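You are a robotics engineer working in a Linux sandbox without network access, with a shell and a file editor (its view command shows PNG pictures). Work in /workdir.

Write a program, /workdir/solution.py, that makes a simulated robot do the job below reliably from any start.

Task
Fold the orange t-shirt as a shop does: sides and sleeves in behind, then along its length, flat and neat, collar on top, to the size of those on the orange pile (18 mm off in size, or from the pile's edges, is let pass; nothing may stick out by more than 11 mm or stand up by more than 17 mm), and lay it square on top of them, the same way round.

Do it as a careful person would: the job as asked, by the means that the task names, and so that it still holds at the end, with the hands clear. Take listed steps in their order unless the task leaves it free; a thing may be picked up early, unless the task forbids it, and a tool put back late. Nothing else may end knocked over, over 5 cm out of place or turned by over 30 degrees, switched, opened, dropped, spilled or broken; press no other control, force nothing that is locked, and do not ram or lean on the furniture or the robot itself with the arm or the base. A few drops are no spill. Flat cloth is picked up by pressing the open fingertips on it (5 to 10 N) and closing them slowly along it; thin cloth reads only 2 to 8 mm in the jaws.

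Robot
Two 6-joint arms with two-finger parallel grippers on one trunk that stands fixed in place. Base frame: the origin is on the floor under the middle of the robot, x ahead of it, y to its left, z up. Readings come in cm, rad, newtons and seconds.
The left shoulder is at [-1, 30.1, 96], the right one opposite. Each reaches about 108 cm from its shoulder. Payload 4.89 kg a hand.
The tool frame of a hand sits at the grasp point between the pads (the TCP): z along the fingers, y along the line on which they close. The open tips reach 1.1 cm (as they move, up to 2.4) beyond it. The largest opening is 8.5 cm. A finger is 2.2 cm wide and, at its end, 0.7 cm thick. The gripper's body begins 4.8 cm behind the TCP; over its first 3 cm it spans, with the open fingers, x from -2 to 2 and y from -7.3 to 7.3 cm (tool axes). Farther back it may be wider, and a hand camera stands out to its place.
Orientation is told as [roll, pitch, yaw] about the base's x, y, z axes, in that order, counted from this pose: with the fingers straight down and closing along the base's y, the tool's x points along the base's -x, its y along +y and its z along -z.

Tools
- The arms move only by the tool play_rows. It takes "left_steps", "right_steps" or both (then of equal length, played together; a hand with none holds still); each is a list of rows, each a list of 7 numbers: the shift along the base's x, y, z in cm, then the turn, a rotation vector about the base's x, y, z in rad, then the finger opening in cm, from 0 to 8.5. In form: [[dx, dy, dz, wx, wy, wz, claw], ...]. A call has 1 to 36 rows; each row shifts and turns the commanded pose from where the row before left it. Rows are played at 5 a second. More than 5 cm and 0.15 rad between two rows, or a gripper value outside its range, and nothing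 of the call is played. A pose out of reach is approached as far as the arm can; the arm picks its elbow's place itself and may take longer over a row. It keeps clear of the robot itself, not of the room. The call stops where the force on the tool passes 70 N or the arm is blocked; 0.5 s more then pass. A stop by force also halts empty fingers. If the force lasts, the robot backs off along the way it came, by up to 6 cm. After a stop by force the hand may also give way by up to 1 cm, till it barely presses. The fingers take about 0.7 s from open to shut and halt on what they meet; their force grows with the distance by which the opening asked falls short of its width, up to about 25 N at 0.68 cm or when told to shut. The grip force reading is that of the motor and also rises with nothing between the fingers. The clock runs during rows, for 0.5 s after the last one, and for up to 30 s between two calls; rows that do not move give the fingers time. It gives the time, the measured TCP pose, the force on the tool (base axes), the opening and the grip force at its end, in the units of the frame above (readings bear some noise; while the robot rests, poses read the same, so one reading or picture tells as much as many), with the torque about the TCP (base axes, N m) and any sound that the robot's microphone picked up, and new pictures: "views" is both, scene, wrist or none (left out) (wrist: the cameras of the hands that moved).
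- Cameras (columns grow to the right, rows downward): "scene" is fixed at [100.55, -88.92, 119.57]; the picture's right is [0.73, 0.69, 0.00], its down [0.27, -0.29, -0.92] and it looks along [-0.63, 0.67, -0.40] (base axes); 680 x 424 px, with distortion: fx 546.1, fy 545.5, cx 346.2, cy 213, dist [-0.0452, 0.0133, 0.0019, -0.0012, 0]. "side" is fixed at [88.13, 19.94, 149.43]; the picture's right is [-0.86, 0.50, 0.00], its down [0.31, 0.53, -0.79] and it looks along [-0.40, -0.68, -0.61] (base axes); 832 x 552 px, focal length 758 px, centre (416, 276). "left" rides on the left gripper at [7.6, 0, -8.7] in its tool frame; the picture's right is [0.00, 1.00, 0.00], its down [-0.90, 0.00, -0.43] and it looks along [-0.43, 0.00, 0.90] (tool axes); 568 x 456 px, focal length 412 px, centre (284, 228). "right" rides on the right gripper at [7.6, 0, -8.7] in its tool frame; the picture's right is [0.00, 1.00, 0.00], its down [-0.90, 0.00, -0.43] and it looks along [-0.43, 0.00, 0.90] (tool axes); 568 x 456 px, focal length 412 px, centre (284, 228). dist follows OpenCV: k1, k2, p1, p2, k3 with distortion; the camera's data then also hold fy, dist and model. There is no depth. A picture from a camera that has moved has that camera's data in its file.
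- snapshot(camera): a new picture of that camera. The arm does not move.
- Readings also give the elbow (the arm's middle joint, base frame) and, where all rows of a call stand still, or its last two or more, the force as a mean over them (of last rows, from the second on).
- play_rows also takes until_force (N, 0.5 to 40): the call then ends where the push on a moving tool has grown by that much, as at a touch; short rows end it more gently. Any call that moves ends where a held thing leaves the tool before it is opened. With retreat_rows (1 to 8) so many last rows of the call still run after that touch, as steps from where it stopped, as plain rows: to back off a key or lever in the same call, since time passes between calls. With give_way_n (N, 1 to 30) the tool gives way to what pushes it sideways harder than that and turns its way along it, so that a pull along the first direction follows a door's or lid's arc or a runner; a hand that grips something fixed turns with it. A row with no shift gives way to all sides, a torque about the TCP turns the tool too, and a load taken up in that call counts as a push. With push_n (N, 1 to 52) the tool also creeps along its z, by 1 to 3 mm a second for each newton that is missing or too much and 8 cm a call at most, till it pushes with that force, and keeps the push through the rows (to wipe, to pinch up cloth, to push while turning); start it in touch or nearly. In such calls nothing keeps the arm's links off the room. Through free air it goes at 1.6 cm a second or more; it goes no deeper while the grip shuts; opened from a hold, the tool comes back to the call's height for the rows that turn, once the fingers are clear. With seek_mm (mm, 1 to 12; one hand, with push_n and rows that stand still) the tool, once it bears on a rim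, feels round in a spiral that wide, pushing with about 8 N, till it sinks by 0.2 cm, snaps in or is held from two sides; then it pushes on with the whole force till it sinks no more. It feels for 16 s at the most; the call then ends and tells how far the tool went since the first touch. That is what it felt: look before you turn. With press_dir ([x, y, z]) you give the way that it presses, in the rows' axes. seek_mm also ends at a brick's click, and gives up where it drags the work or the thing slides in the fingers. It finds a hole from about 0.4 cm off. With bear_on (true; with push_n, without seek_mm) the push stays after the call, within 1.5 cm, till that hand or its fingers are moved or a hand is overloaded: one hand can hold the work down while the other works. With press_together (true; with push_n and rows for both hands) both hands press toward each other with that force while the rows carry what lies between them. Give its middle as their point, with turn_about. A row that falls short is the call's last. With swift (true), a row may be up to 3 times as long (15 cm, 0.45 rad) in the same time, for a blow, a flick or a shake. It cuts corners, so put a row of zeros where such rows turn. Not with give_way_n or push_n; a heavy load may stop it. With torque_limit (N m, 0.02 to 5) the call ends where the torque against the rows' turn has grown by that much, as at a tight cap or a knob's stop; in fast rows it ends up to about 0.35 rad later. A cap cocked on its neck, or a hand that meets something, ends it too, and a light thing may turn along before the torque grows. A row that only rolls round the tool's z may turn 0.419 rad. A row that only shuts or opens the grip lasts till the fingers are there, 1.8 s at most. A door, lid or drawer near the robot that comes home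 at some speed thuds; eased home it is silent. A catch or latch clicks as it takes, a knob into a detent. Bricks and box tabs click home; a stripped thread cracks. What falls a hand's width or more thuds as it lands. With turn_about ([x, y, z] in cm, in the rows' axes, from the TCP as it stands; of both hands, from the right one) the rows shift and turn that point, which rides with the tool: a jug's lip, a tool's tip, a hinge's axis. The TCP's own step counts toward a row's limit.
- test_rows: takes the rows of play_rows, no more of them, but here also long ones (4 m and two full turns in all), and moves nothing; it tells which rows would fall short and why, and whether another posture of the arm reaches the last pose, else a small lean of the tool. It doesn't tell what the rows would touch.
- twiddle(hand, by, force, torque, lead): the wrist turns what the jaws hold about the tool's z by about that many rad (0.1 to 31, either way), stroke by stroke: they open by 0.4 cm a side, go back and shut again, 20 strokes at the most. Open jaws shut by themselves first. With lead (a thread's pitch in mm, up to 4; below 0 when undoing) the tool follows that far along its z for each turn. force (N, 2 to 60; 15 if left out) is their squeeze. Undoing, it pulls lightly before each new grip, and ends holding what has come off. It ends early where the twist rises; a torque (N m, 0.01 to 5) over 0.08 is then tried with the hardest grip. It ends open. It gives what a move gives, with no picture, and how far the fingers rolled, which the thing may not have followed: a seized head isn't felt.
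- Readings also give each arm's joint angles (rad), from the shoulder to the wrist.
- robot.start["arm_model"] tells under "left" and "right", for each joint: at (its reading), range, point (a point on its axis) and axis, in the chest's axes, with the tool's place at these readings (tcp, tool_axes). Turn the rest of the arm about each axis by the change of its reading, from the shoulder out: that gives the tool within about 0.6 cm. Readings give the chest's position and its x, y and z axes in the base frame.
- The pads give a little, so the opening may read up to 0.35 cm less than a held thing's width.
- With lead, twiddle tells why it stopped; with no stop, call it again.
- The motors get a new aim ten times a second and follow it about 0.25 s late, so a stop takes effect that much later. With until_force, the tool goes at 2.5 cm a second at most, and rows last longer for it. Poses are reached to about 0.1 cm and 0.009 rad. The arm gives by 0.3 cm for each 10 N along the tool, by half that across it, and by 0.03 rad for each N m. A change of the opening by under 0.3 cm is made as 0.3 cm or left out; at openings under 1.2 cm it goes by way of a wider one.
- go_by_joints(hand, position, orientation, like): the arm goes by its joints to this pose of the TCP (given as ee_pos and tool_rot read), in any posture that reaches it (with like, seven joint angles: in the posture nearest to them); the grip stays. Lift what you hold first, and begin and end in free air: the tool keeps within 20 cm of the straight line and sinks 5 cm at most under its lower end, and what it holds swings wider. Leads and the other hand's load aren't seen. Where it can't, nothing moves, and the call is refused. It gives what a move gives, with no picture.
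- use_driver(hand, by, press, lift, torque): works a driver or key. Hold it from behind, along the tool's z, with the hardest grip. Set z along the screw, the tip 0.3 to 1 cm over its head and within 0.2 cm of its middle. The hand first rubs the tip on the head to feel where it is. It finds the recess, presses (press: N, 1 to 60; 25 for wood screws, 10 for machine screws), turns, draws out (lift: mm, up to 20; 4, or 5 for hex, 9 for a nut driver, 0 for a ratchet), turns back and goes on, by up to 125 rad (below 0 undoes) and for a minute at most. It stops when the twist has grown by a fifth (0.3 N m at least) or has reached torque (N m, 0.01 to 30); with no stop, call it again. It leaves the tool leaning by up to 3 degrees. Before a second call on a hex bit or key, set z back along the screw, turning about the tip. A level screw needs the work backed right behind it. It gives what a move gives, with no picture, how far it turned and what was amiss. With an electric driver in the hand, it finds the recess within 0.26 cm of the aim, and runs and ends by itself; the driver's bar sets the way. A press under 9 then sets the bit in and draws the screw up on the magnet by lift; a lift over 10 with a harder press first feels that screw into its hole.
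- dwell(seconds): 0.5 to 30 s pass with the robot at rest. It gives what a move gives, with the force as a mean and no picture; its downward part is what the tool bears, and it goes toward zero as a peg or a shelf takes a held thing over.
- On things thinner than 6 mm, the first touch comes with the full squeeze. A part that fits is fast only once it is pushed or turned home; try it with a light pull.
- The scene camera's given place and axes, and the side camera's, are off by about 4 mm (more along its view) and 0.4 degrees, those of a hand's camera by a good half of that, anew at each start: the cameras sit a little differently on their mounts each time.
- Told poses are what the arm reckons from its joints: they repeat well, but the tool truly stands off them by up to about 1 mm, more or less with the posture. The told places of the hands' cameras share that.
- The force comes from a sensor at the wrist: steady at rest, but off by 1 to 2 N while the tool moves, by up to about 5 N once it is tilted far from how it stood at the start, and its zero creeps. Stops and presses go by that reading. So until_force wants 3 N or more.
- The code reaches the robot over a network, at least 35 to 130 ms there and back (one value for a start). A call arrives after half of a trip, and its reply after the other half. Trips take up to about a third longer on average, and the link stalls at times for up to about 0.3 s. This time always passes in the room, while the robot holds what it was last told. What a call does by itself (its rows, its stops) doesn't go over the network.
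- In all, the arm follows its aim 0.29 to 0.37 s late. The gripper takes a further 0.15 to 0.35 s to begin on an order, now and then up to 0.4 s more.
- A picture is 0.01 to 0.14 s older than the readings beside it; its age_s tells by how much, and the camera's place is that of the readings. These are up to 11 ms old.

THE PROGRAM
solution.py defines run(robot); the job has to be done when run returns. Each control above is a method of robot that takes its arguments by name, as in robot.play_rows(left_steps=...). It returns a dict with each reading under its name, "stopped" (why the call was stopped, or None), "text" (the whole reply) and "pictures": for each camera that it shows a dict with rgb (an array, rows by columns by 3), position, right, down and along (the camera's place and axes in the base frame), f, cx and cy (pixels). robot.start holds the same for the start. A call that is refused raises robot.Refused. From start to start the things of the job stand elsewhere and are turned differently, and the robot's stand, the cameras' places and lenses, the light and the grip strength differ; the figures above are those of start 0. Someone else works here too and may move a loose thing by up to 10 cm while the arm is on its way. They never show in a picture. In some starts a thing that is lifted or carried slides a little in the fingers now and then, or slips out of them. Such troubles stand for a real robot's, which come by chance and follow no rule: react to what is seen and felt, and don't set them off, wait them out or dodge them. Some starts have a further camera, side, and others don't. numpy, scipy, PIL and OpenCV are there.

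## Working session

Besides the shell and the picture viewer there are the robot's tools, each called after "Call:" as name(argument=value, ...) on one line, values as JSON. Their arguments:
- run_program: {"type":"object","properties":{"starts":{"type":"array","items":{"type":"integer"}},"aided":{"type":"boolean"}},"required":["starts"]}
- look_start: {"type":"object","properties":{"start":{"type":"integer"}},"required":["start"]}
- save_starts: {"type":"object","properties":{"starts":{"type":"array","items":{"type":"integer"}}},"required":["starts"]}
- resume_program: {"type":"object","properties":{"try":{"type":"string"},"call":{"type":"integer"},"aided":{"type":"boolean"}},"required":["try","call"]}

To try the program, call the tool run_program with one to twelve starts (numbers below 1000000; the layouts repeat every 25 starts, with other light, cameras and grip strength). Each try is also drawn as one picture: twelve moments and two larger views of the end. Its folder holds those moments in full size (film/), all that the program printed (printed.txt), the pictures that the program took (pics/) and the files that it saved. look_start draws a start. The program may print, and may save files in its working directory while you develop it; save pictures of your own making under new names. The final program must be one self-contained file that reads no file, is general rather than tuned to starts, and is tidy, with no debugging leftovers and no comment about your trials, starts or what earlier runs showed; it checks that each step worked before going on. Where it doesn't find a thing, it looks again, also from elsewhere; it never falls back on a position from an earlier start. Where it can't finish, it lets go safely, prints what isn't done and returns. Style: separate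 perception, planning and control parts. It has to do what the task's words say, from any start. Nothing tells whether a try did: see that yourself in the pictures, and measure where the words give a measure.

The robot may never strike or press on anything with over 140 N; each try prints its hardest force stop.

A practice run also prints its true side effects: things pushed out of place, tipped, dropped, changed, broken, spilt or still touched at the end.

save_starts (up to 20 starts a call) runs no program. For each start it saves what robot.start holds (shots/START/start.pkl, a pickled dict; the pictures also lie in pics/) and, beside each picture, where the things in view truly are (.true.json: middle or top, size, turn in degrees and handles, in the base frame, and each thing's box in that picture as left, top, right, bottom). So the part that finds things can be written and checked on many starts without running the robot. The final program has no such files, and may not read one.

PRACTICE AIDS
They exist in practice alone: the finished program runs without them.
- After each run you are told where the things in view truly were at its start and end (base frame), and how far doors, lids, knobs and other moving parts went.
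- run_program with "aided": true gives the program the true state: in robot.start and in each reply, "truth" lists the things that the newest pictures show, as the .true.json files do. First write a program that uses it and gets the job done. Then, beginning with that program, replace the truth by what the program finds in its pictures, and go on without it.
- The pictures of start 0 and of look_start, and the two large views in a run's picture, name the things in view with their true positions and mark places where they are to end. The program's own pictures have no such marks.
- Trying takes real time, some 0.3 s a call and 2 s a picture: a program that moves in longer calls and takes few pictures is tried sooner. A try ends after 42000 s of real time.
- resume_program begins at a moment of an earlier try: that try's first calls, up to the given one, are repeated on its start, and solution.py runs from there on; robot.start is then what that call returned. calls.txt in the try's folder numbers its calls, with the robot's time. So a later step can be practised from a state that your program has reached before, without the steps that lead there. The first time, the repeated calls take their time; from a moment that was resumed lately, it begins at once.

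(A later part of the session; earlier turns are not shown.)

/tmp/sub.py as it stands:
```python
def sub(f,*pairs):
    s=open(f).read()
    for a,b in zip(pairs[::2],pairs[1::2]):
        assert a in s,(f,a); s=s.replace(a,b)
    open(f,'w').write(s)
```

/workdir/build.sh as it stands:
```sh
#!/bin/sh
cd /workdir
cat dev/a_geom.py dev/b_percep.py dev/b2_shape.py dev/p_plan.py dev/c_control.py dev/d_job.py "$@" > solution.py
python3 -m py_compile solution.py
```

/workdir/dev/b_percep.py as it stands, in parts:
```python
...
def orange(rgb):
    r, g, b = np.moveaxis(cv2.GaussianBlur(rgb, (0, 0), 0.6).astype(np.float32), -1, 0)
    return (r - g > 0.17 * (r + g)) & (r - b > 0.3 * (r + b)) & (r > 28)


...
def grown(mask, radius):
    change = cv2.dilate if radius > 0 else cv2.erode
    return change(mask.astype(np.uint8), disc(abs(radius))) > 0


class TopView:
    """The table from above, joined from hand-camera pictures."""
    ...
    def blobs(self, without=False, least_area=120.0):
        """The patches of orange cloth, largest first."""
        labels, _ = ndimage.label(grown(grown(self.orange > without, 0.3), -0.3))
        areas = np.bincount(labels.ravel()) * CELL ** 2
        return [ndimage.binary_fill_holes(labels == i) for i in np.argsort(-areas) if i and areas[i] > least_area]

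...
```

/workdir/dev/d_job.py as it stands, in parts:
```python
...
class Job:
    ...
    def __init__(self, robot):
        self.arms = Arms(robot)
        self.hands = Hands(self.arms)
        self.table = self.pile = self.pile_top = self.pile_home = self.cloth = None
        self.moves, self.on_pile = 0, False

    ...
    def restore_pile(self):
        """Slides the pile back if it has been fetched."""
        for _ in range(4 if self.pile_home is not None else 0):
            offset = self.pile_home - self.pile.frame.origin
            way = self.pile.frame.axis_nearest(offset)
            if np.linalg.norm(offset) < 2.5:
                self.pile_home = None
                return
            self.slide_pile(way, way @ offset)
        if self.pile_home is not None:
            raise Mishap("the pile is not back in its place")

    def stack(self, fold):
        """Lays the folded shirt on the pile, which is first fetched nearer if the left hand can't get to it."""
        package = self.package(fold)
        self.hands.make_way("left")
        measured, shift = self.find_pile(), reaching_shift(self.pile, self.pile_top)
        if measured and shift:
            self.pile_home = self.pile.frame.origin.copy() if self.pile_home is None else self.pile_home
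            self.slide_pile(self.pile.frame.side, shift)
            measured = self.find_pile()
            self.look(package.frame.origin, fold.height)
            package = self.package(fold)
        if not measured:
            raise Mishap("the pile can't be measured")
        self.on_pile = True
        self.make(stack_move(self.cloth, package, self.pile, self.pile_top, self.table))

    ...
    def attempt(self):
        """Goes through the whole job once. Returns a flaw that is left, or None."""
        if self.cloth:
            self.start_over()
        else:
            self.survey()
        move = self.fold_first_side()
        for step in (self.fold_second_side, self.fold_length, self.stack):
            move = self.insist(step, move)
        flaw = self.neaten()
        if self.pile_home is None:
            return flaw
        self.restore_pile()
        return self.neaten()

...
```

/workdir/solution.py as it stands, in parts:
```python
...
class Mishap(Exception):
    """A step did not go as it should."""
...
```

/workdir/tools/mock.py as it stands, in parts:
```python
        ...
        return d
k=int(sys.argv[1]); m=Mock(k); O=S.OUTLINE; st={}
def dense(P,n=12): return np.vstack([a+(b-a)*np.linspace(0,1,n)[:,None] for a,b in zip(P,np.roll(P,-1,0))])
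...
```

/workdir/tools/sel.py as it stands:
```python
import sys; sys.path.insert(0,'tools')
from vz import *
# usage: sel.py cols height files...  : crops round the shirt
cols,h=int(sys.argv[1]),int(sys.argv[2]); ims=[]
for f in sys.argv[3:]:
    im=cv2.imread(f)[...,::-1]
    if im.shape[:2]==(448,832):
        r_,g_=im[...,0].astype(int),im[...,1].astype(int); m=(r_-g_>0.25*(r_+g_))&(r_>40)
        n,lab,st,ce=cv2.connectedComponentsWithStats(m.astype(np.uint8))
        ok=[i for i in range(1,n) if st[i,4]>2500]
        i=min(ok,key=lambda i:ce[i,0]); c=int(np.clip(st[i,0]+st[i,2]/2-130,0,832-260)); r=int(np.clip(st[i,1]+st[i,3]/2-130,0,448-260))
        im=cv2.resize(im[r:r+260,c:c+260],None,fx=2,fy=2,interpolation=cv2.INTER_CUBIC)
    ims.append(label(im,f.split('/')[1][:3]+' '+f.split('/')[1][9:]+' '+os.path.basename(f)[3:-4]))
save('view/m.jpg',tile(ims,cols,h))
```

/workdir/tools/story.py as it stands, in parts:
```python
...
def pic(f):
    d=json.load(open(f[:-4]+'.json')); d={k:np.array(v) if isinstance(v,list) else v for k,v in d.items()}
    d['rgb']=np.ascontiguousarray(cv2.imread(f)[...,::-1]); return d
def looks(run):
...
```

View /workdir/view/m.jpg

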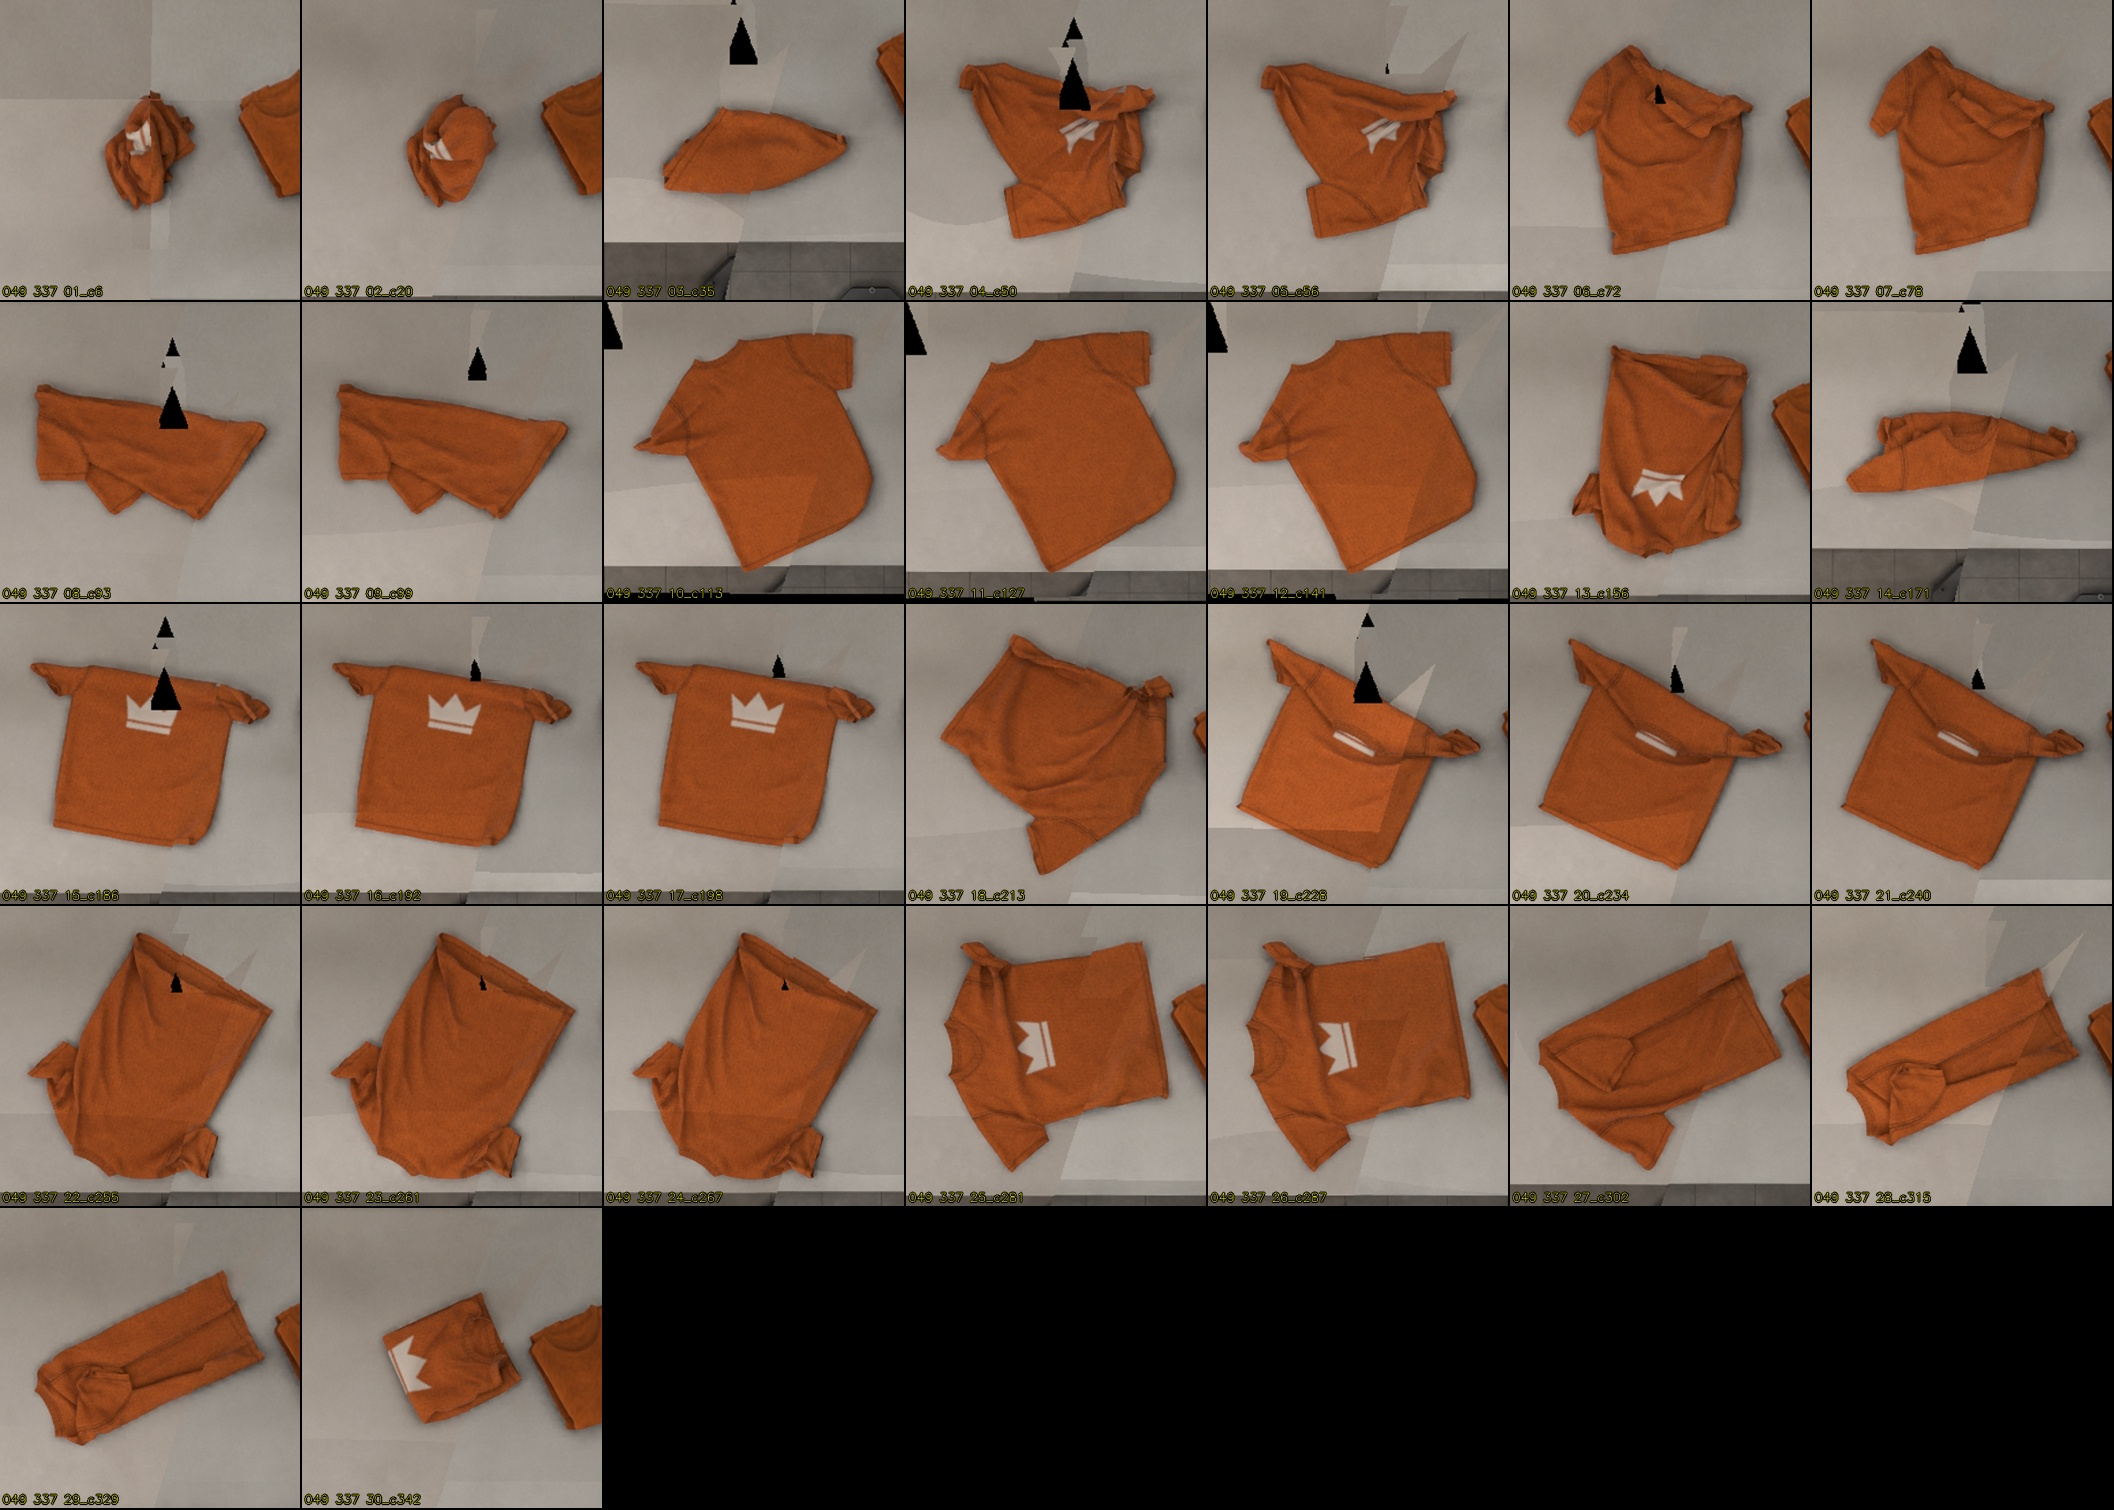

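```bash
cd /workdir && cut -c1-150 runs/049_start332/story.txt; python3 tools/sel.py 8 260 runs/049_start332/raw*.png; cp view/m.jpg view/m332.jpg; python3 tools/sel.py 8 260 runs/049_start326/raw*.png; cp view/m.jpg view/m326.jpg; cut -c1-150 runs/049_start326/story.txt
```

```text
look 1 call 6 0 []
pile 1 call 14 7 [3.3, 5.1, 2.4, 3.1, 3.4, 2.2, 2.1]
look 2 call 20 1 [2.0]
look 3 call 35 10 [2.7, 3.1, 2.1, 1.3, 2.4, 5.7, 5.1, 1.9, 2.4, 4.5]
look 4 call 50 10 [5.6, 2.1, 1.3, 6.4, 4.0, 2.7, 4.2, 2.7, 2.3, 3.9]
look 5 call 65 10 [2.4, 4.2, 2.1, 1.3, 2.5, 5.7, 5.1, 2.2, 2.3, 4.6]
look 6 call 80 10 [3.9, 3.0, 1.3, 2.9, 3.8, 1.9, 4.2, 2.4, 2.3, 3.9]
look 7 call 95 10 [4.1, 2.2, 1.3, 2.6, 5.4, 1.3, 5.0, 6.7, 2.3, 4.6]
look 8 call 109 9 [10.1, 2.1, 1.3, 1.5, 4.9, 4.7, 6.7, 2.3, 4.0]
look 9 call 123 9 [10.4, 2.1, 1.3, 2.4, 4.9, 4.7, 6.7, 2.4, 3.9]
look 10 call 137 9 [10.9, 2.1, 1.3, 2.8, 5.1, 4.8, 2.5, 2.3, 3.9]
look 11 call 152 10 [11.0, 2.2, 1.3, 1.5, 5.3, 1.3, 4.7, 2.3, 2.4, 4.3]
look 12 call 167 10 [12.5, 2.1, 1.4, 7.4, 5.5, 1.4, 4.3, 2.5, 2.3, 4.3]
look 13 call 180 8 [4.7, 2.1, 1.3, 1.5, 3.6, 6.7, 2.3, 4.3]
look 14 call 193 8 [3.9, 2.1, 1.3, 1.5, 3.7, 2.0, 2.5, 3.4]
look 15 call 199 1 [2.2]
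look 16 call 214 10 [2.5, 3.5, 2.3, 1.4, 2.7, 5.5, 5.1, 2.5, 2.3, 4.0]
look 17 call 229 10 [2.4, 3.5, 2.1, 1.3, 2.3, 5.4, 5.2, 2.3, 2.3, 3.9]
look 18 call 245 11 [4.7, 2.4, 1.3, 1.3, 3.4, 4.4, 2.6, 4.1, 1.7, 3.2, 3.9]
look 19 call 260 10 [3.9, 2.1, 1.3, 6.9, 5.5, 3.7, 4.1, 6.5, 2.3, 4.4]
look 20 call 274 9 [10.1, 3.0, 1.3, 1.5, 5.2, 4.8, 2.3, 2.4, 3.9]
look 21 call 289 10 [7.7, 3.7, 2.1, 1.4, 6.3, 5.3, 5.1, 2.1, 2.3, 4.6]
look 22 call 304 10 [5.8, 2.1, 1.3, 6.3, 3.7, 2.5, 4.2, 6.7, 2.3, 3.9]
look 23 call 320 11 [11.3, 2.1, 1.3, 1.3, 1.5, 4.0, 1.5, 5.6, 7.5, 2.4, 4.7]
look 24 call 335 10 [11.7, 2.1, 1.3, 7.1, 4.3, 1.3, 3.9, 6.8, 2.3, 4.5]
look 25 call 341 1 [2.3]
look 26 call 356 10 [12.5, 2.1, 1.3, 1.6, 5.1, 1.9, 4.7, 6.7, 2.3, 4.0]
look 27 call 370 9 [9.8, 2.1, 1.4, 2.3, 5.7, 5.1, 1.9, 2.4, 4.7]
look 28 call 385 10 [4.2, 2.1, 1.3, 6.3, 4.1, 1.6, 4.1, 2.5, 2.3, 3.9]
look 29 call 391 1 [1.5]
look 30 call 397 1 [1.6]
look 31 call 412 10 [9.8, 2.1, 1.4, 1.5, 4.3, 1.3, 5.6, 6.7, 3.2, 4.7]
look 32 call 426 9 [10.8, 2.1, 1.3, 1.5, 5.2, 4.8, 2.3, 2.3, 3.9]
look 33 call 441 10 [10.5, 2.1, 1.3, 2.8, 5.2, 1.1, 4.8, 2.5, 2.3, 3.9]
look 34 call 456 10 [10.9, 2.1, 1.4, 2.1, 4.7, 1.1, 4.7, 6.7, 2.3, 4.5]
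look 35 call 471 10 [11.9, 2.1, 1.3, 6.9, 5.1, 1.3, 3.9, 2.6, 2.3, 4.4]
look 36 call 484 8 [4.7, 2.1, 1.3, 1.5, 3.3, 6.7, 2.4, 4.4]
look 37 call 497 8 [3.9, 2.1, 1.4, 1.5, 3.9, 1.3, 2.5, 3.4]
pile 37 call 500 2 [2.9, 2.8]
pile 37 call 511 10 [6.5, 2.1, 1.3, 2.7, 5.7, 3.5, 3.3, 2.1, 4.7, 2.8]
pile 37 call 546 28 [4.2, 2.9, 2.1, 1.5, 2.7, 2.0, 1.7, 2.7, 1.9, 1.9, 2.6, 1.9, 1.5, 2.5, 1.9, 1.7, 2.8, 1.9, 1.5, 2.7, 1.9, 1.7, 2.8, 2.1, 1.5, 2.7,
look 1 call 6 0 []
pile 1 call 14 7 [3.4, 5.1, 2.4, 3.5, 3.5, 2.2, 2.2]
look 2 call 20 1 [2.5]
look 3 call 35 10 [3.4, 3.2, 2.4, 1.4, 2.3, 5.2, 5.2, 1.8, 2.4, 3.9]
look 4 call 50 10 [2.9, 3.2, 2.2, 1.4, 6.4, 5.6, 5.1, 2.0, 2.4, 3.8]
look 5 call 65 10 [3.8, 2.2, 1.3, 2.6, 4.0, 3.2, 4.2, 6.8, 2.3, 4.0]
look 6 call 80 10 [3.2, 5.0, 2.1, 1.4, 2.6, 5.2, 5.1, 2.4, 2.4, 4.0]
look 7 call 95 10 [4.0, 2.2, 1.3, 6.8, 4.0, 2.5, 4.2, 2.6, 2.3, 4.0]
look 8 call 110 10 [3.1, 3.4, 2.2, 1.4, 3.3, 4.4, 5.2, 2.1, 2.5, 3.8]
look 9 call 125 10 [4.8, 2.2, 1.4, 6.7, 4.2, 4.2, 4.3, 6.8, 2.5, 4.0]
look 10 call 140 10 [3.2, 3.6, 2.2, 1.3, 6.5, 4.2, 5.4, 1.6, 2.3, 4.0]
look 11 call 155 10 [4.0, 2.2, 1.4, 6.3, 4.0, 2.0, 4.2, 2.5, 2.4, 4.0]
look 12 call 170 10 [5.9, 2.2, 1.3, 3.4, 4.7, 2.2, 4.2, 2.4, 2.4, 3.9]
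look 13 call 184 9 [10.3, 2.1, 1.4, 1.6, 4.4, 5.0, 2.4, 2.4, 4.5]
look 14 call 198 9 [11.6, 2.2, 1.4, 2.3, 4.6, 4.7, 2.6, 2.4, 4.6]
look 15 call 212 9 [11.4, 2.2, 1.4, 1.6, 5.5, 5.0, 6.8, 2.4, 4.6]
look 16 call 227 10 [11.5, 2.2, 1.4, 7.1, 4.0, 1.4, 4.0, 6.8, 2.4, 4.8]
look 17 call 240 8 [5.1, 2.2, 1.4, 1.6, 3.3, 6.8, 2.4, 4.8]
look 18 call 253 8 [5.4, 2.2, 1.3, 2.3, 3.8, 2.0, 2.5, 5.0]
pile 18 call 256 2 [2.8, 1.9]
pile 18 call 267 10 [5.2, 2.2, 1.4, 2.4, 5.6, 3.4, 3.4, 2.1, 4.8, 3.0]
pile 18 call 302 28 [3.4, 2.6, 2.0, 2.1, 2.6, 2.0, 1.8, 2.5, 2.0, 1.5, 2.6, 2.0, 2.1, 2.5, 2.0, 2.0, 2.7, 2.0, 1.6, 2.7, 2.0, 1.8, 2.7, 2.0, 1.6, 2.7,
pile 18 call 311 4 [3.6, 2.3, 2.0, 2.4]
pile 18 call 320 2 [1.3, 1.6]
look 19 call 340 11 [1.9, 3.4, 2.2, 1.3, 1.4, 7.2, 4.8, 4.0, 3.1, 2.1, 3.8]
look 20 call 355 10 [2.5, 3.2, 2.3, 1.4, 2.6, 5.4, 5.1, 2.2, 2.4, 3.8]
look 21 call 370 10 [2.9, 3.2, 2.2, 1.3, 3.0, 5.4, 5.3, 2.2, 2.4, 3.8]
look 22 call 385 10 [4.8, 2.2, 1.4, 6.8, 3.8, 2.4, 4.1, 2.2, 2.4, 4.0]
look 23 call 399 9 [9.1, 2.2, 1.4, 3.0, 6.1, 5.0, 2.4, 2.4, 3.8]
look 24 call 415 11 [6.4, 2.1, 1.4, 1.4, 6.8, 5.1, 1.2, 3.9, 6.8, 2.4, 4.0]
look 25 call 430 10 [10.6, 2.2, 1.4, 1.6, 4.5, 1.2, 4.8, 2.4, 2.4, 4.6]
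look 26 call 445 10 [12.2, 2.2, 1.4, 7.4, 4.1, 1.3, 4.0, 2.6, 2.4, 5.0]
look 27 call 458 8 [5.4, 2.2, 1.4, 1.6, 3.3, 2.6, 2.6, 5.0]
look 28 call 472 9 [5.2, 2.1, 1.6, 1.3, 2.7, 3.8, 2.0, 2.5, 4.9]
pile 28 call 475 2 [2.5, 2.4]
pile 28 call 486 10 [4.9, 2.2, 1.4, 2.6, 6.2, 3.5, 3.4, 2.2, 4.7, 3.0]
pile 28 call 521 28 [3.7, 2.6, 1.9, 2.0, 2.7, 1.9, 1.6, 2.6, 1.9, 1.6, 2.5, 2.0, 1.6, 2.5, 2.0, 2.2, 3.0, 2.0, 1.6, 2.9, 2.0, 1.7, 2.9, 2.0, 1.6, 2.8,
pile 28 call 530 4 [3.3, 2.4, 2.0, 2.4]
```

View /workdir/view/m332.jpg

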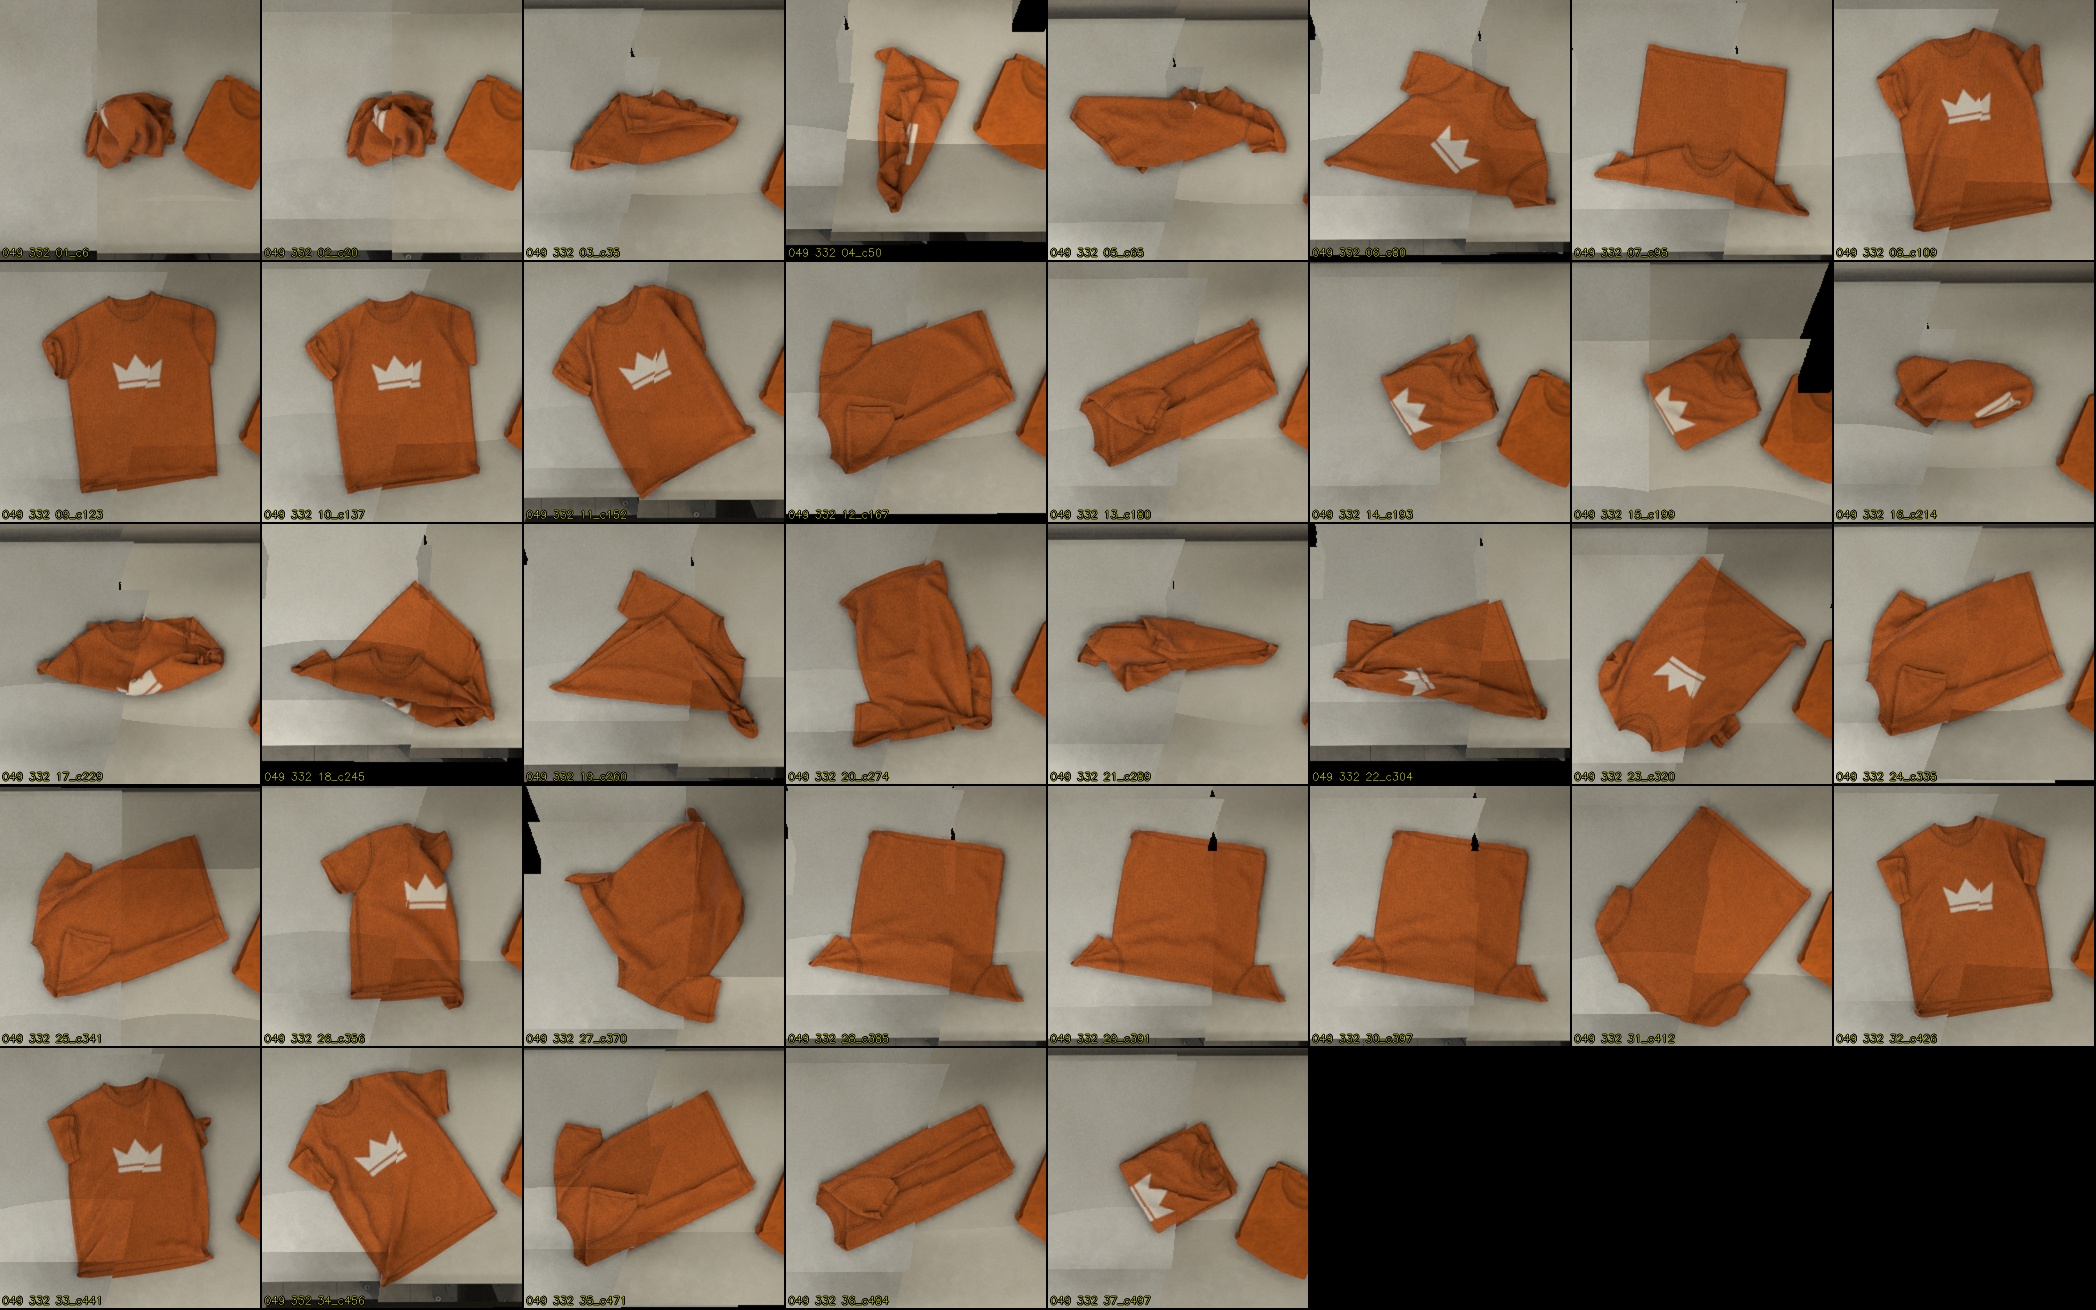

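View /workdir/view/m326.jpg

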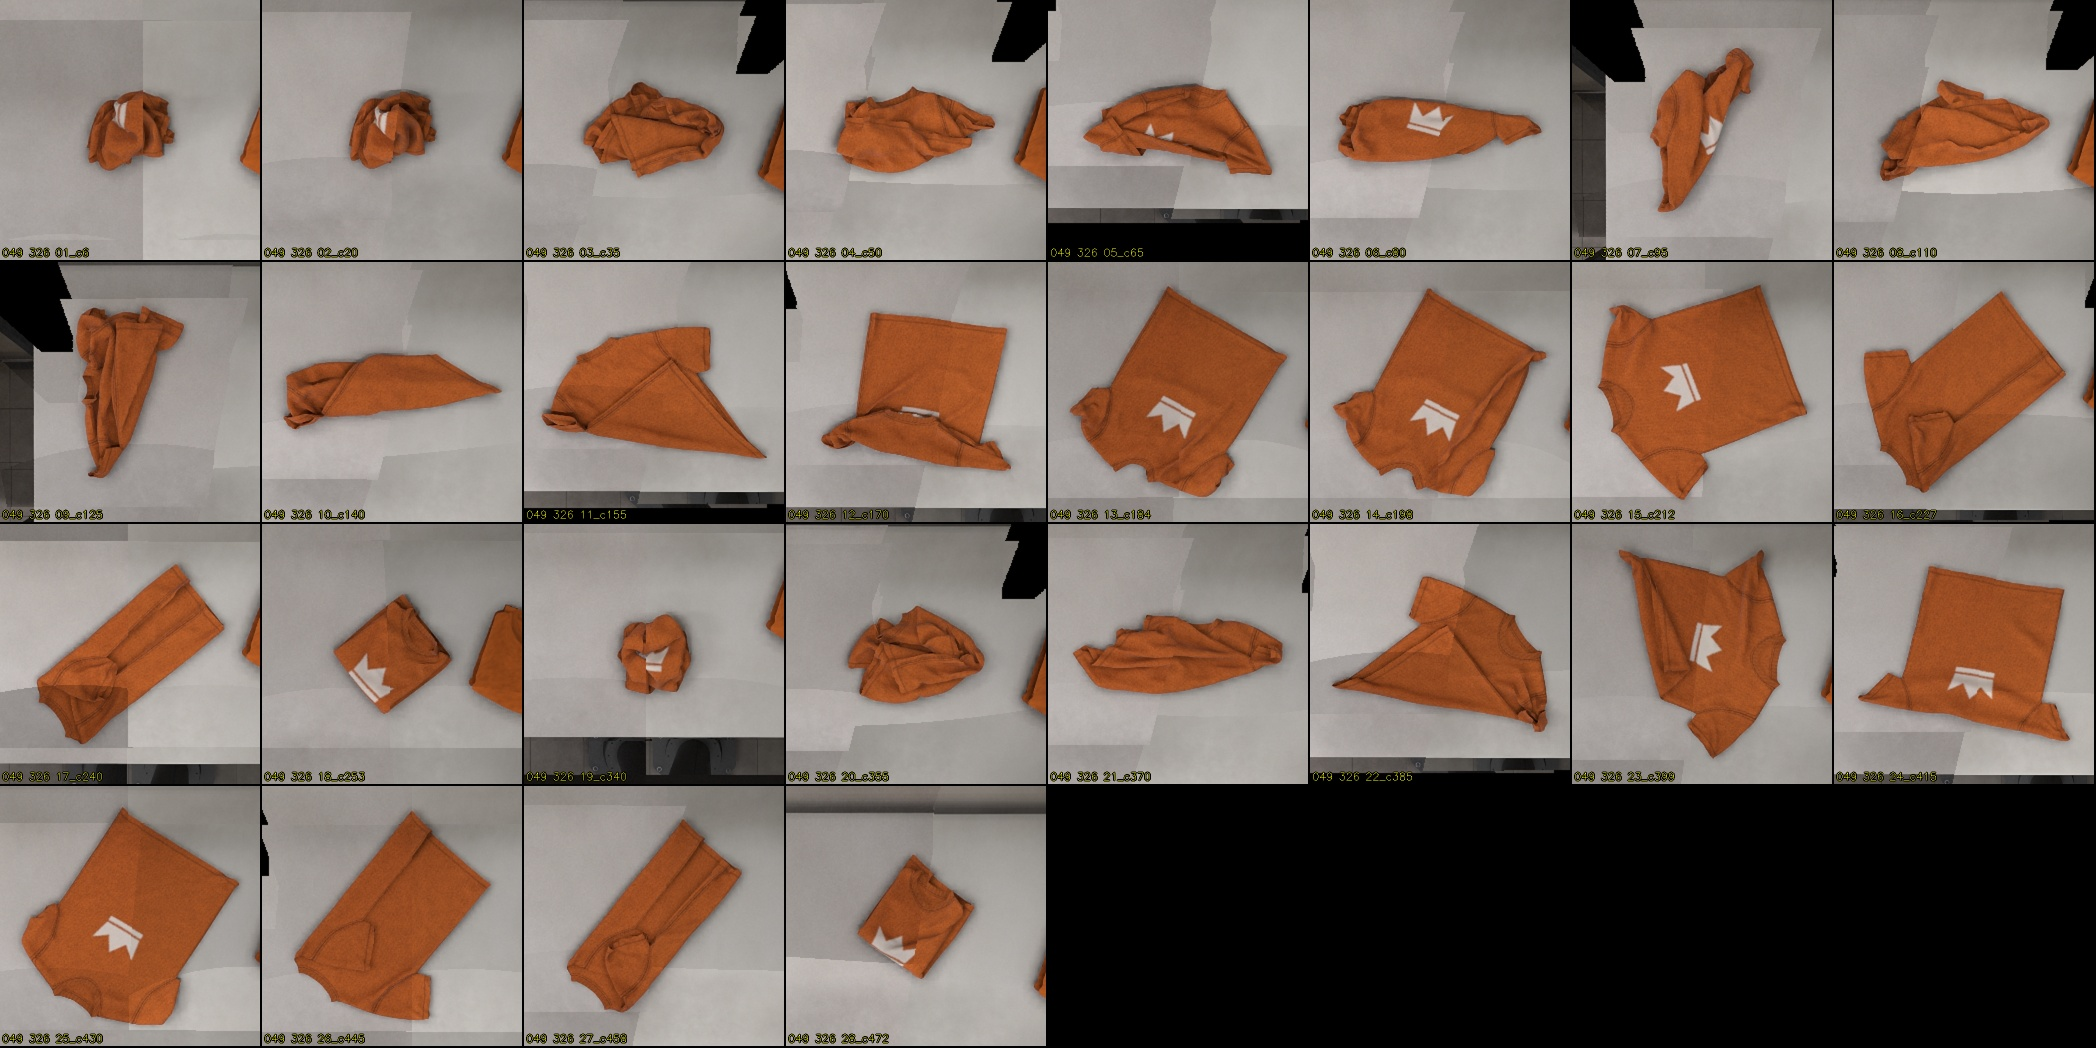

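```bash
cd /workdir && cat > tools/disagree.py <<'E'
import sys; sys.path.insert(0,'tools')
from story import *
import time
def shift_between(a,b):
    """cells by which layer b lies off layer a"""
    (ra,sa),(rb,sb)=a,b
    both=S.grown((sa>0)&(sb>0),-3.0)
    A=np.where(S.orange(ra),1,-1).astype(np.float32)*both
    B=np.where(S.orange(rb),1,-1).astype(np.float32)
    n=12
    sc=cv2.matchTemplate(B,A[n:-n,n:-n],cv2.TM_CCORR)
    return np.array(np.unravel_index(sc.argmax(),sc.shape))-n
for run in sys.argv[1:]:
    out=[]
    for call,fs,d in list(looks(run))[2:]:
        if len(fs)==4:
            P=[pic(f) for f in fs]
            V=[S.TopView(P[i::2],74.6) for i in (0,1)]
            area=max((b.sum() for b in V[0].blobs()+V[1].blobs()),default=0)*S.CELL**2
            if area<950: continue
            out.append(shift_between((V[0].rgb,V[0].seen),(V[1].rgb,V[1].seen))*S.CELL)
            if len(out)>=6: break
    out=np.array(out); print(run[5:],np.median(out,0),out.std(0).round(2),out.T.tolist(),flush=True)
E
timeout 570 python3 tools/disagree.py runs/049_start* runs/048_start* runs/047_start*
```

```text
049_start324 [0. 0.] [0.11 0.11] [[0.0, 0.0, 0.0, -0.25], [0.0, 0.0, 0.0, 0.25]]
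049_start325 [0.  0.5] [0. 0.] [[0.0, 0.0, 0.0, 0.0, 0.0, 0.0], [0.5, 0.5, 0.5, 0.5, 0.5, 0.5]]
049_start326 [ 0.   -0.25] [0.09 0.09] [[0.0, 0.0, 0.25, 0.0, 0.0, 0.0], [-0.25, -0.25, -0.25, -0.25, 0.0, -0.25]]
049_start327 [ 0.    -0.125] [0.11 0.12] [[0.0, 0.25, 0.0, 0.0], [0.0, -0.25, 0.0, -0.25]]
049_start328 [-0.625  0.375] [0.12 0.12] [[-0.5, -0.75, -0.5, -0.5, -0.75, -0.75], [0.25, 0.25, 0.25, 0.5, 0.5, 0.5]]
049_start329 [0. 0.] [0.1 0.1] [[0.0, 0.0, 0.0, 0.0, 0.25], [0.0, 0.0, 0.0, -0.25, 0.0]]
049_start330 [-0.25  0.5 ] [0.   0.11] [[-0.25, -0.25, -0.25, -0.25], [0.5, 0.75, 0.5, 0.5]]
049_start331 [-0.5    0.125] [0.09 0.12] [[-0.5, -0.5, -0.5, -0.5, -0.5, -0.75], [0.25, 0.0, 0.25, 0.25, 0.0, 0.0]]
049_start332 [0.5 0.5] [0.12 0.09] [[0.75, 0.75, 0.5, 0.5, 0.5, 0.5], [0.5, 0.75, 0.5, 0.5, 0.5, 0.5]]
049_start333 [-0.25  0.  ] [0.09 0.  ] [[-0.25, -0.25, -0.25, 0.0, -0.25, -0.25], [0.0, 0.0, 0.0, 0.0, 0.0, 0.0]]
049_start334 [ 0.5 -0.5] [0.09 0.12] [[0.5, 0.5, 0.25, 0.5, 0.5, 0.5], [-0.5, -0.25, -0.5, -0.5, -0.5, -0.25]]
049_start337 [-0.375 -0.25 ] [0.12 0.12] [[-0.5, -0.5, -0.25, -0.5, -0.25, -0.25], [-0.25, -0.25, -0.25, -0.25, 0.0, 0.0]]
048_start311 [-0.5 -0.5] [0.09 0.09] [[-0.5, -0.75, -0.5, -0.5, -0.5, -0.5], [-0.5, -0.5, -0.25, -0.5, -0.5, -0.5]]
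048_start313 [-0.125  0.75 ] [0.12 0.  ] [[-0.25, 0.0, 0.0, -0.25, 0.0, -0.25], [0.75, 0.75, 0.75, 0.75, 0.75, 0.75]]
048_start314 [ 0.    -0.125] [0.09 0.12] [[0.0, 0.0, -0.25, 0.0, 0.0, 0.0], [-0.25, 0.0, 0.0, -0.25, 0.0, -0.25]]
048_start315 [-0.25 -0.25] [0.12 0.17] [[-0.5, -0.25, -0.5, -0.25, -0.25, -0.25], [-0.25, 0.0, 0.0, -0.25, -0.5, -0.25]]
048_start316 [0.25 0.  ] [0.1  0.16] [[0.25, 0.25, 0.25, 0.0, 0.25], [0.0, 0.0, -0.25, 0.0, 0.25]]
048_start317 [-0.375 -0.5  ] [0.12 0.09] [[-0.5, -0.25, -0.25, -0.25, -0.5, -0.5], [-0.5, -0.5, -0.5, -0.25, -0.5, -0.5]]
048_start318 [ 0.   -0.25] [0.   0.12] [[0.0, 0.0, 0.0], [-0.25, 0.0, -0.25]]
048_start319 [0. 0.] [0.   0.12] [[0.0, 0.0, 0.0, 0.0, 0.0], [-0.25, -0.25, 0.0, 0.0, 0.0]]
048_start320 [0.   0.25] [0.09 0.12] [[0.0, 0.0, 0.0, 0.0, 0.25, 0.0], [0.25, 0.25, 0.0, 0.25, 0.0, 0.25]]
048_start321 [ 0.   -0.25] [0.12 0.09] [[0.25, 0.0, 0.25, 0.0, 0.0, 0.0], [-0.25, -0.25, -0.25, -0.5, -0.25, -0.25]]
048_start322 [0.5 0. ] [0.09 0.09] [[0.5, 0.5, 0.25, 0.5, 0.5, 0.5], [0.0, 0.0, 0.0, -0.25, 0.0, 0.0]]
048_start323 [0.25 0.  ] [0. 0.] [[0.25, 0.25, 0.25, 0.25, 0.25, 0.25], [0.0, 0.0, 0.0, 0.0, 0.0, 0.0]]
047_start300 [0.    0.125] [0.09 0.19] [[0.0, 0.0, 0.0, 0.0, 0.25, 0.0], [0.25, 0.0, 0.0, 0.25, 0.5, 0.0]]
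047_start301 [-0.5  0.5] [0.09 0.12] [[-0.5, -0.5, -0.5, -0.5, -0.5, -0.75], [0.5, 0.75, 0.5, 0.75, 0.5, 0.5]]
047_start302 [-0.25   0.125] [0.   0.12] [[-0.25, -0.25, -0.25, -0.25, -0.25, -0.25], [0.0, 0.0, 0.25, 0.25, 0.25, 0.0]]
047_start303 [0.   0.25] [0.12 0.09] [[0.0, 0.0, -0.25, 0.0, 0.0, -0.25], [0.25, 0.25, 0.0, 0.25, 0.25, 0.25]]
047_start304 [-0.25  -0.375] [0.   0.12] [[-0.25, -0.25, -0.25, -0.25], [-0.25, -0.25, -0.5, -0.5]]
047_start305 [-0.25  0.5 ] [0.1 0.1] [[-0.25, -0.25, -0.25, -0.25, -0.5], [0.5, 0.5, 0.75, 0.5, 0.5]]
047_start306 [ 0.375 -0.125] [0.12 0.19] [[0.5, 0.5, 0.25, 0.25, 0.25, 0.5], [0.25, -0.25, -0.25, 0.0, -0.25, 0.0]]
047_start307 [0.25 0.25] [0.   0.09] [[0.25, 0.25, 0.25, 0.25, 0.25, 0.25], [0.25, 0.25, 0.25, 0.25, 0.25, 0.5]]
047_start308 [-0.25  0.5 ] [0.1  0.12] [[-0.25, 0.0, -0.25, -0.25, -0.25], [0.5, 0.5, 0.5, 0.25, 0.25]]
047_start309 [-0.5  -0.25] [0.1 0.1] [[-0.5, -0.75, -0.5, -0.5, -0.5], [-0.25, -0.25, -0.25, 0.0, -0.25]]
047_start310 [ 0.   -0.25] [0.09 0.09] [[0.0, 0.0, 0.0, 0.0, -0.25, 0.0], [-0.25, -0.25, 0.0, -0.25, -0.25, -0.25]]
047_start312 [ 0.75 -0.25] [0.   0.25] [[0.75, 0.75, 0.75, 0.75, 0.75, 0.75], [0.0, -0.75, 0.0, -0.25, -0.25, -0.25]]
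```

```bash
cd /workdir && python3 - <<'E'
import sys; sys.path.insert(0,'/tmp')
from sub import sub
sub('dev/d_job.py',
'self.moves, self.on_pile = 0, False', 'self.moves, self.on_pile, self.pile_fetched = 0, False, False',
'''        """Slides the pile back if it has been fetched."""
        for _ in range(4 if self.pile_home is not None else 0):
''','''        """Slides the pile back to where it stood at first, if it has been fetched."""
        for _ in range(4 if self.pile_fetched else 0):
''',
'''                self.pile_home = None
                return
''','''                self.pile_fetched = False
                return
''',
'''        if self.pile_home is not None:
            raise Mishap("the pile is not back''','''        if self.pile_fetched:
            raise Mishap("the pile is not back''',
'''if self.pile_home is None else self.pile_home
''','''if self.pile_home is None else self.pile_home
            self.pile_fetched = True
''',
'''        if self.pile_home is None:
            return flaw
''','''        if not self.pile_fetched:
            return flaw
''')
E
./build.sh; awk 'length>140' solution.py; diff old/final_049/solution.py solution.py; grep -n "pile_home\|pile_fetched" solution.py; tail -5 tools/mock.py
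sed 's/^k=int(sys.argv\[1\]); m=Mock(k)/k=int(sys.argv[1]); m=Mock(k)/' tools/mock.py > /tmp/mock_b.py
for k in 0 8; do (timeout 400 python3 tools/mock.py $k > /tmp/mock$k.txt 2>&1 &) ; done; sleep 45; tail -n 3 /tmp/mock{0,8}.txt
```

```text
1489c1489
<         self.moves, self.on_pile = 0, False
---
>         self.moves, self.on_pile, self.pile_fetched = 0, False, False
1640,1641c1640,1641
<         """Slides the pile back if it has been fetched."""
<         for _ in range(4 if self.pile_home is not None else 0):
---
>         """Slides the pile back to where it stood at first, if it has been fetched."""
>         for _ in range(4 if self.pile_fetched else 0):
1645c1645
<                 self.pile_home = None
---
>                 self.pile_fetched = False
1648c1648
<         if self.pile_home is not None:
---
>         if self.pile_fetched:
1657a1658
>             self.pile_fetched = True
1719c1720
<         if self.pile_home is None:
---
>         if not self.pile_fetched:
1488:        self.table = self.pile = self.pile_top = self.pile_home = self.cloth = None
1489:        self.moves, self.on_pile, self.pile_fetched = 0, False, False
1641:        for _ in range(4 if self.pile_fetched else 0):
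1642:            offset = self.pile_home - self.pile.frame.origin
1645:                self.pile_fetched = False
1648:        if self.pile_fetched:
1657:            self.pile_home = self.pile.frame.origin.copy() if self.pile_home is None else self.pile_home
1658:            self.pile_fetched = True
1720:        if not self.pile_fetched:
def rinit(r,pics,frame,lo,hi):
    r0(r,pics,frame,lo,lo+.3); r.z=np.full(r.z.shape,76.3 if lo<73.9 else 80.3); r.known=(np.abs(r.uv)<10).all(-1)
S.Relief.__init__=rinit
os.makedirs(f'/tmp/mock/m_start{k}',exist_ok=True); os.chdir(f'/tmp/mock/m_start{k}'); os.system('rm -f *')
t=time.time(); S.run(m); print('ok',k,round(m.clock),round(time.time()-t))
==> /tmp/mock0.txt <==
The shirt lies folded on the pile.
ok 0 358 17

==> /tmp/mock8.txt <==
The shirt lies folded on the pile.
ok 8 272 17
```

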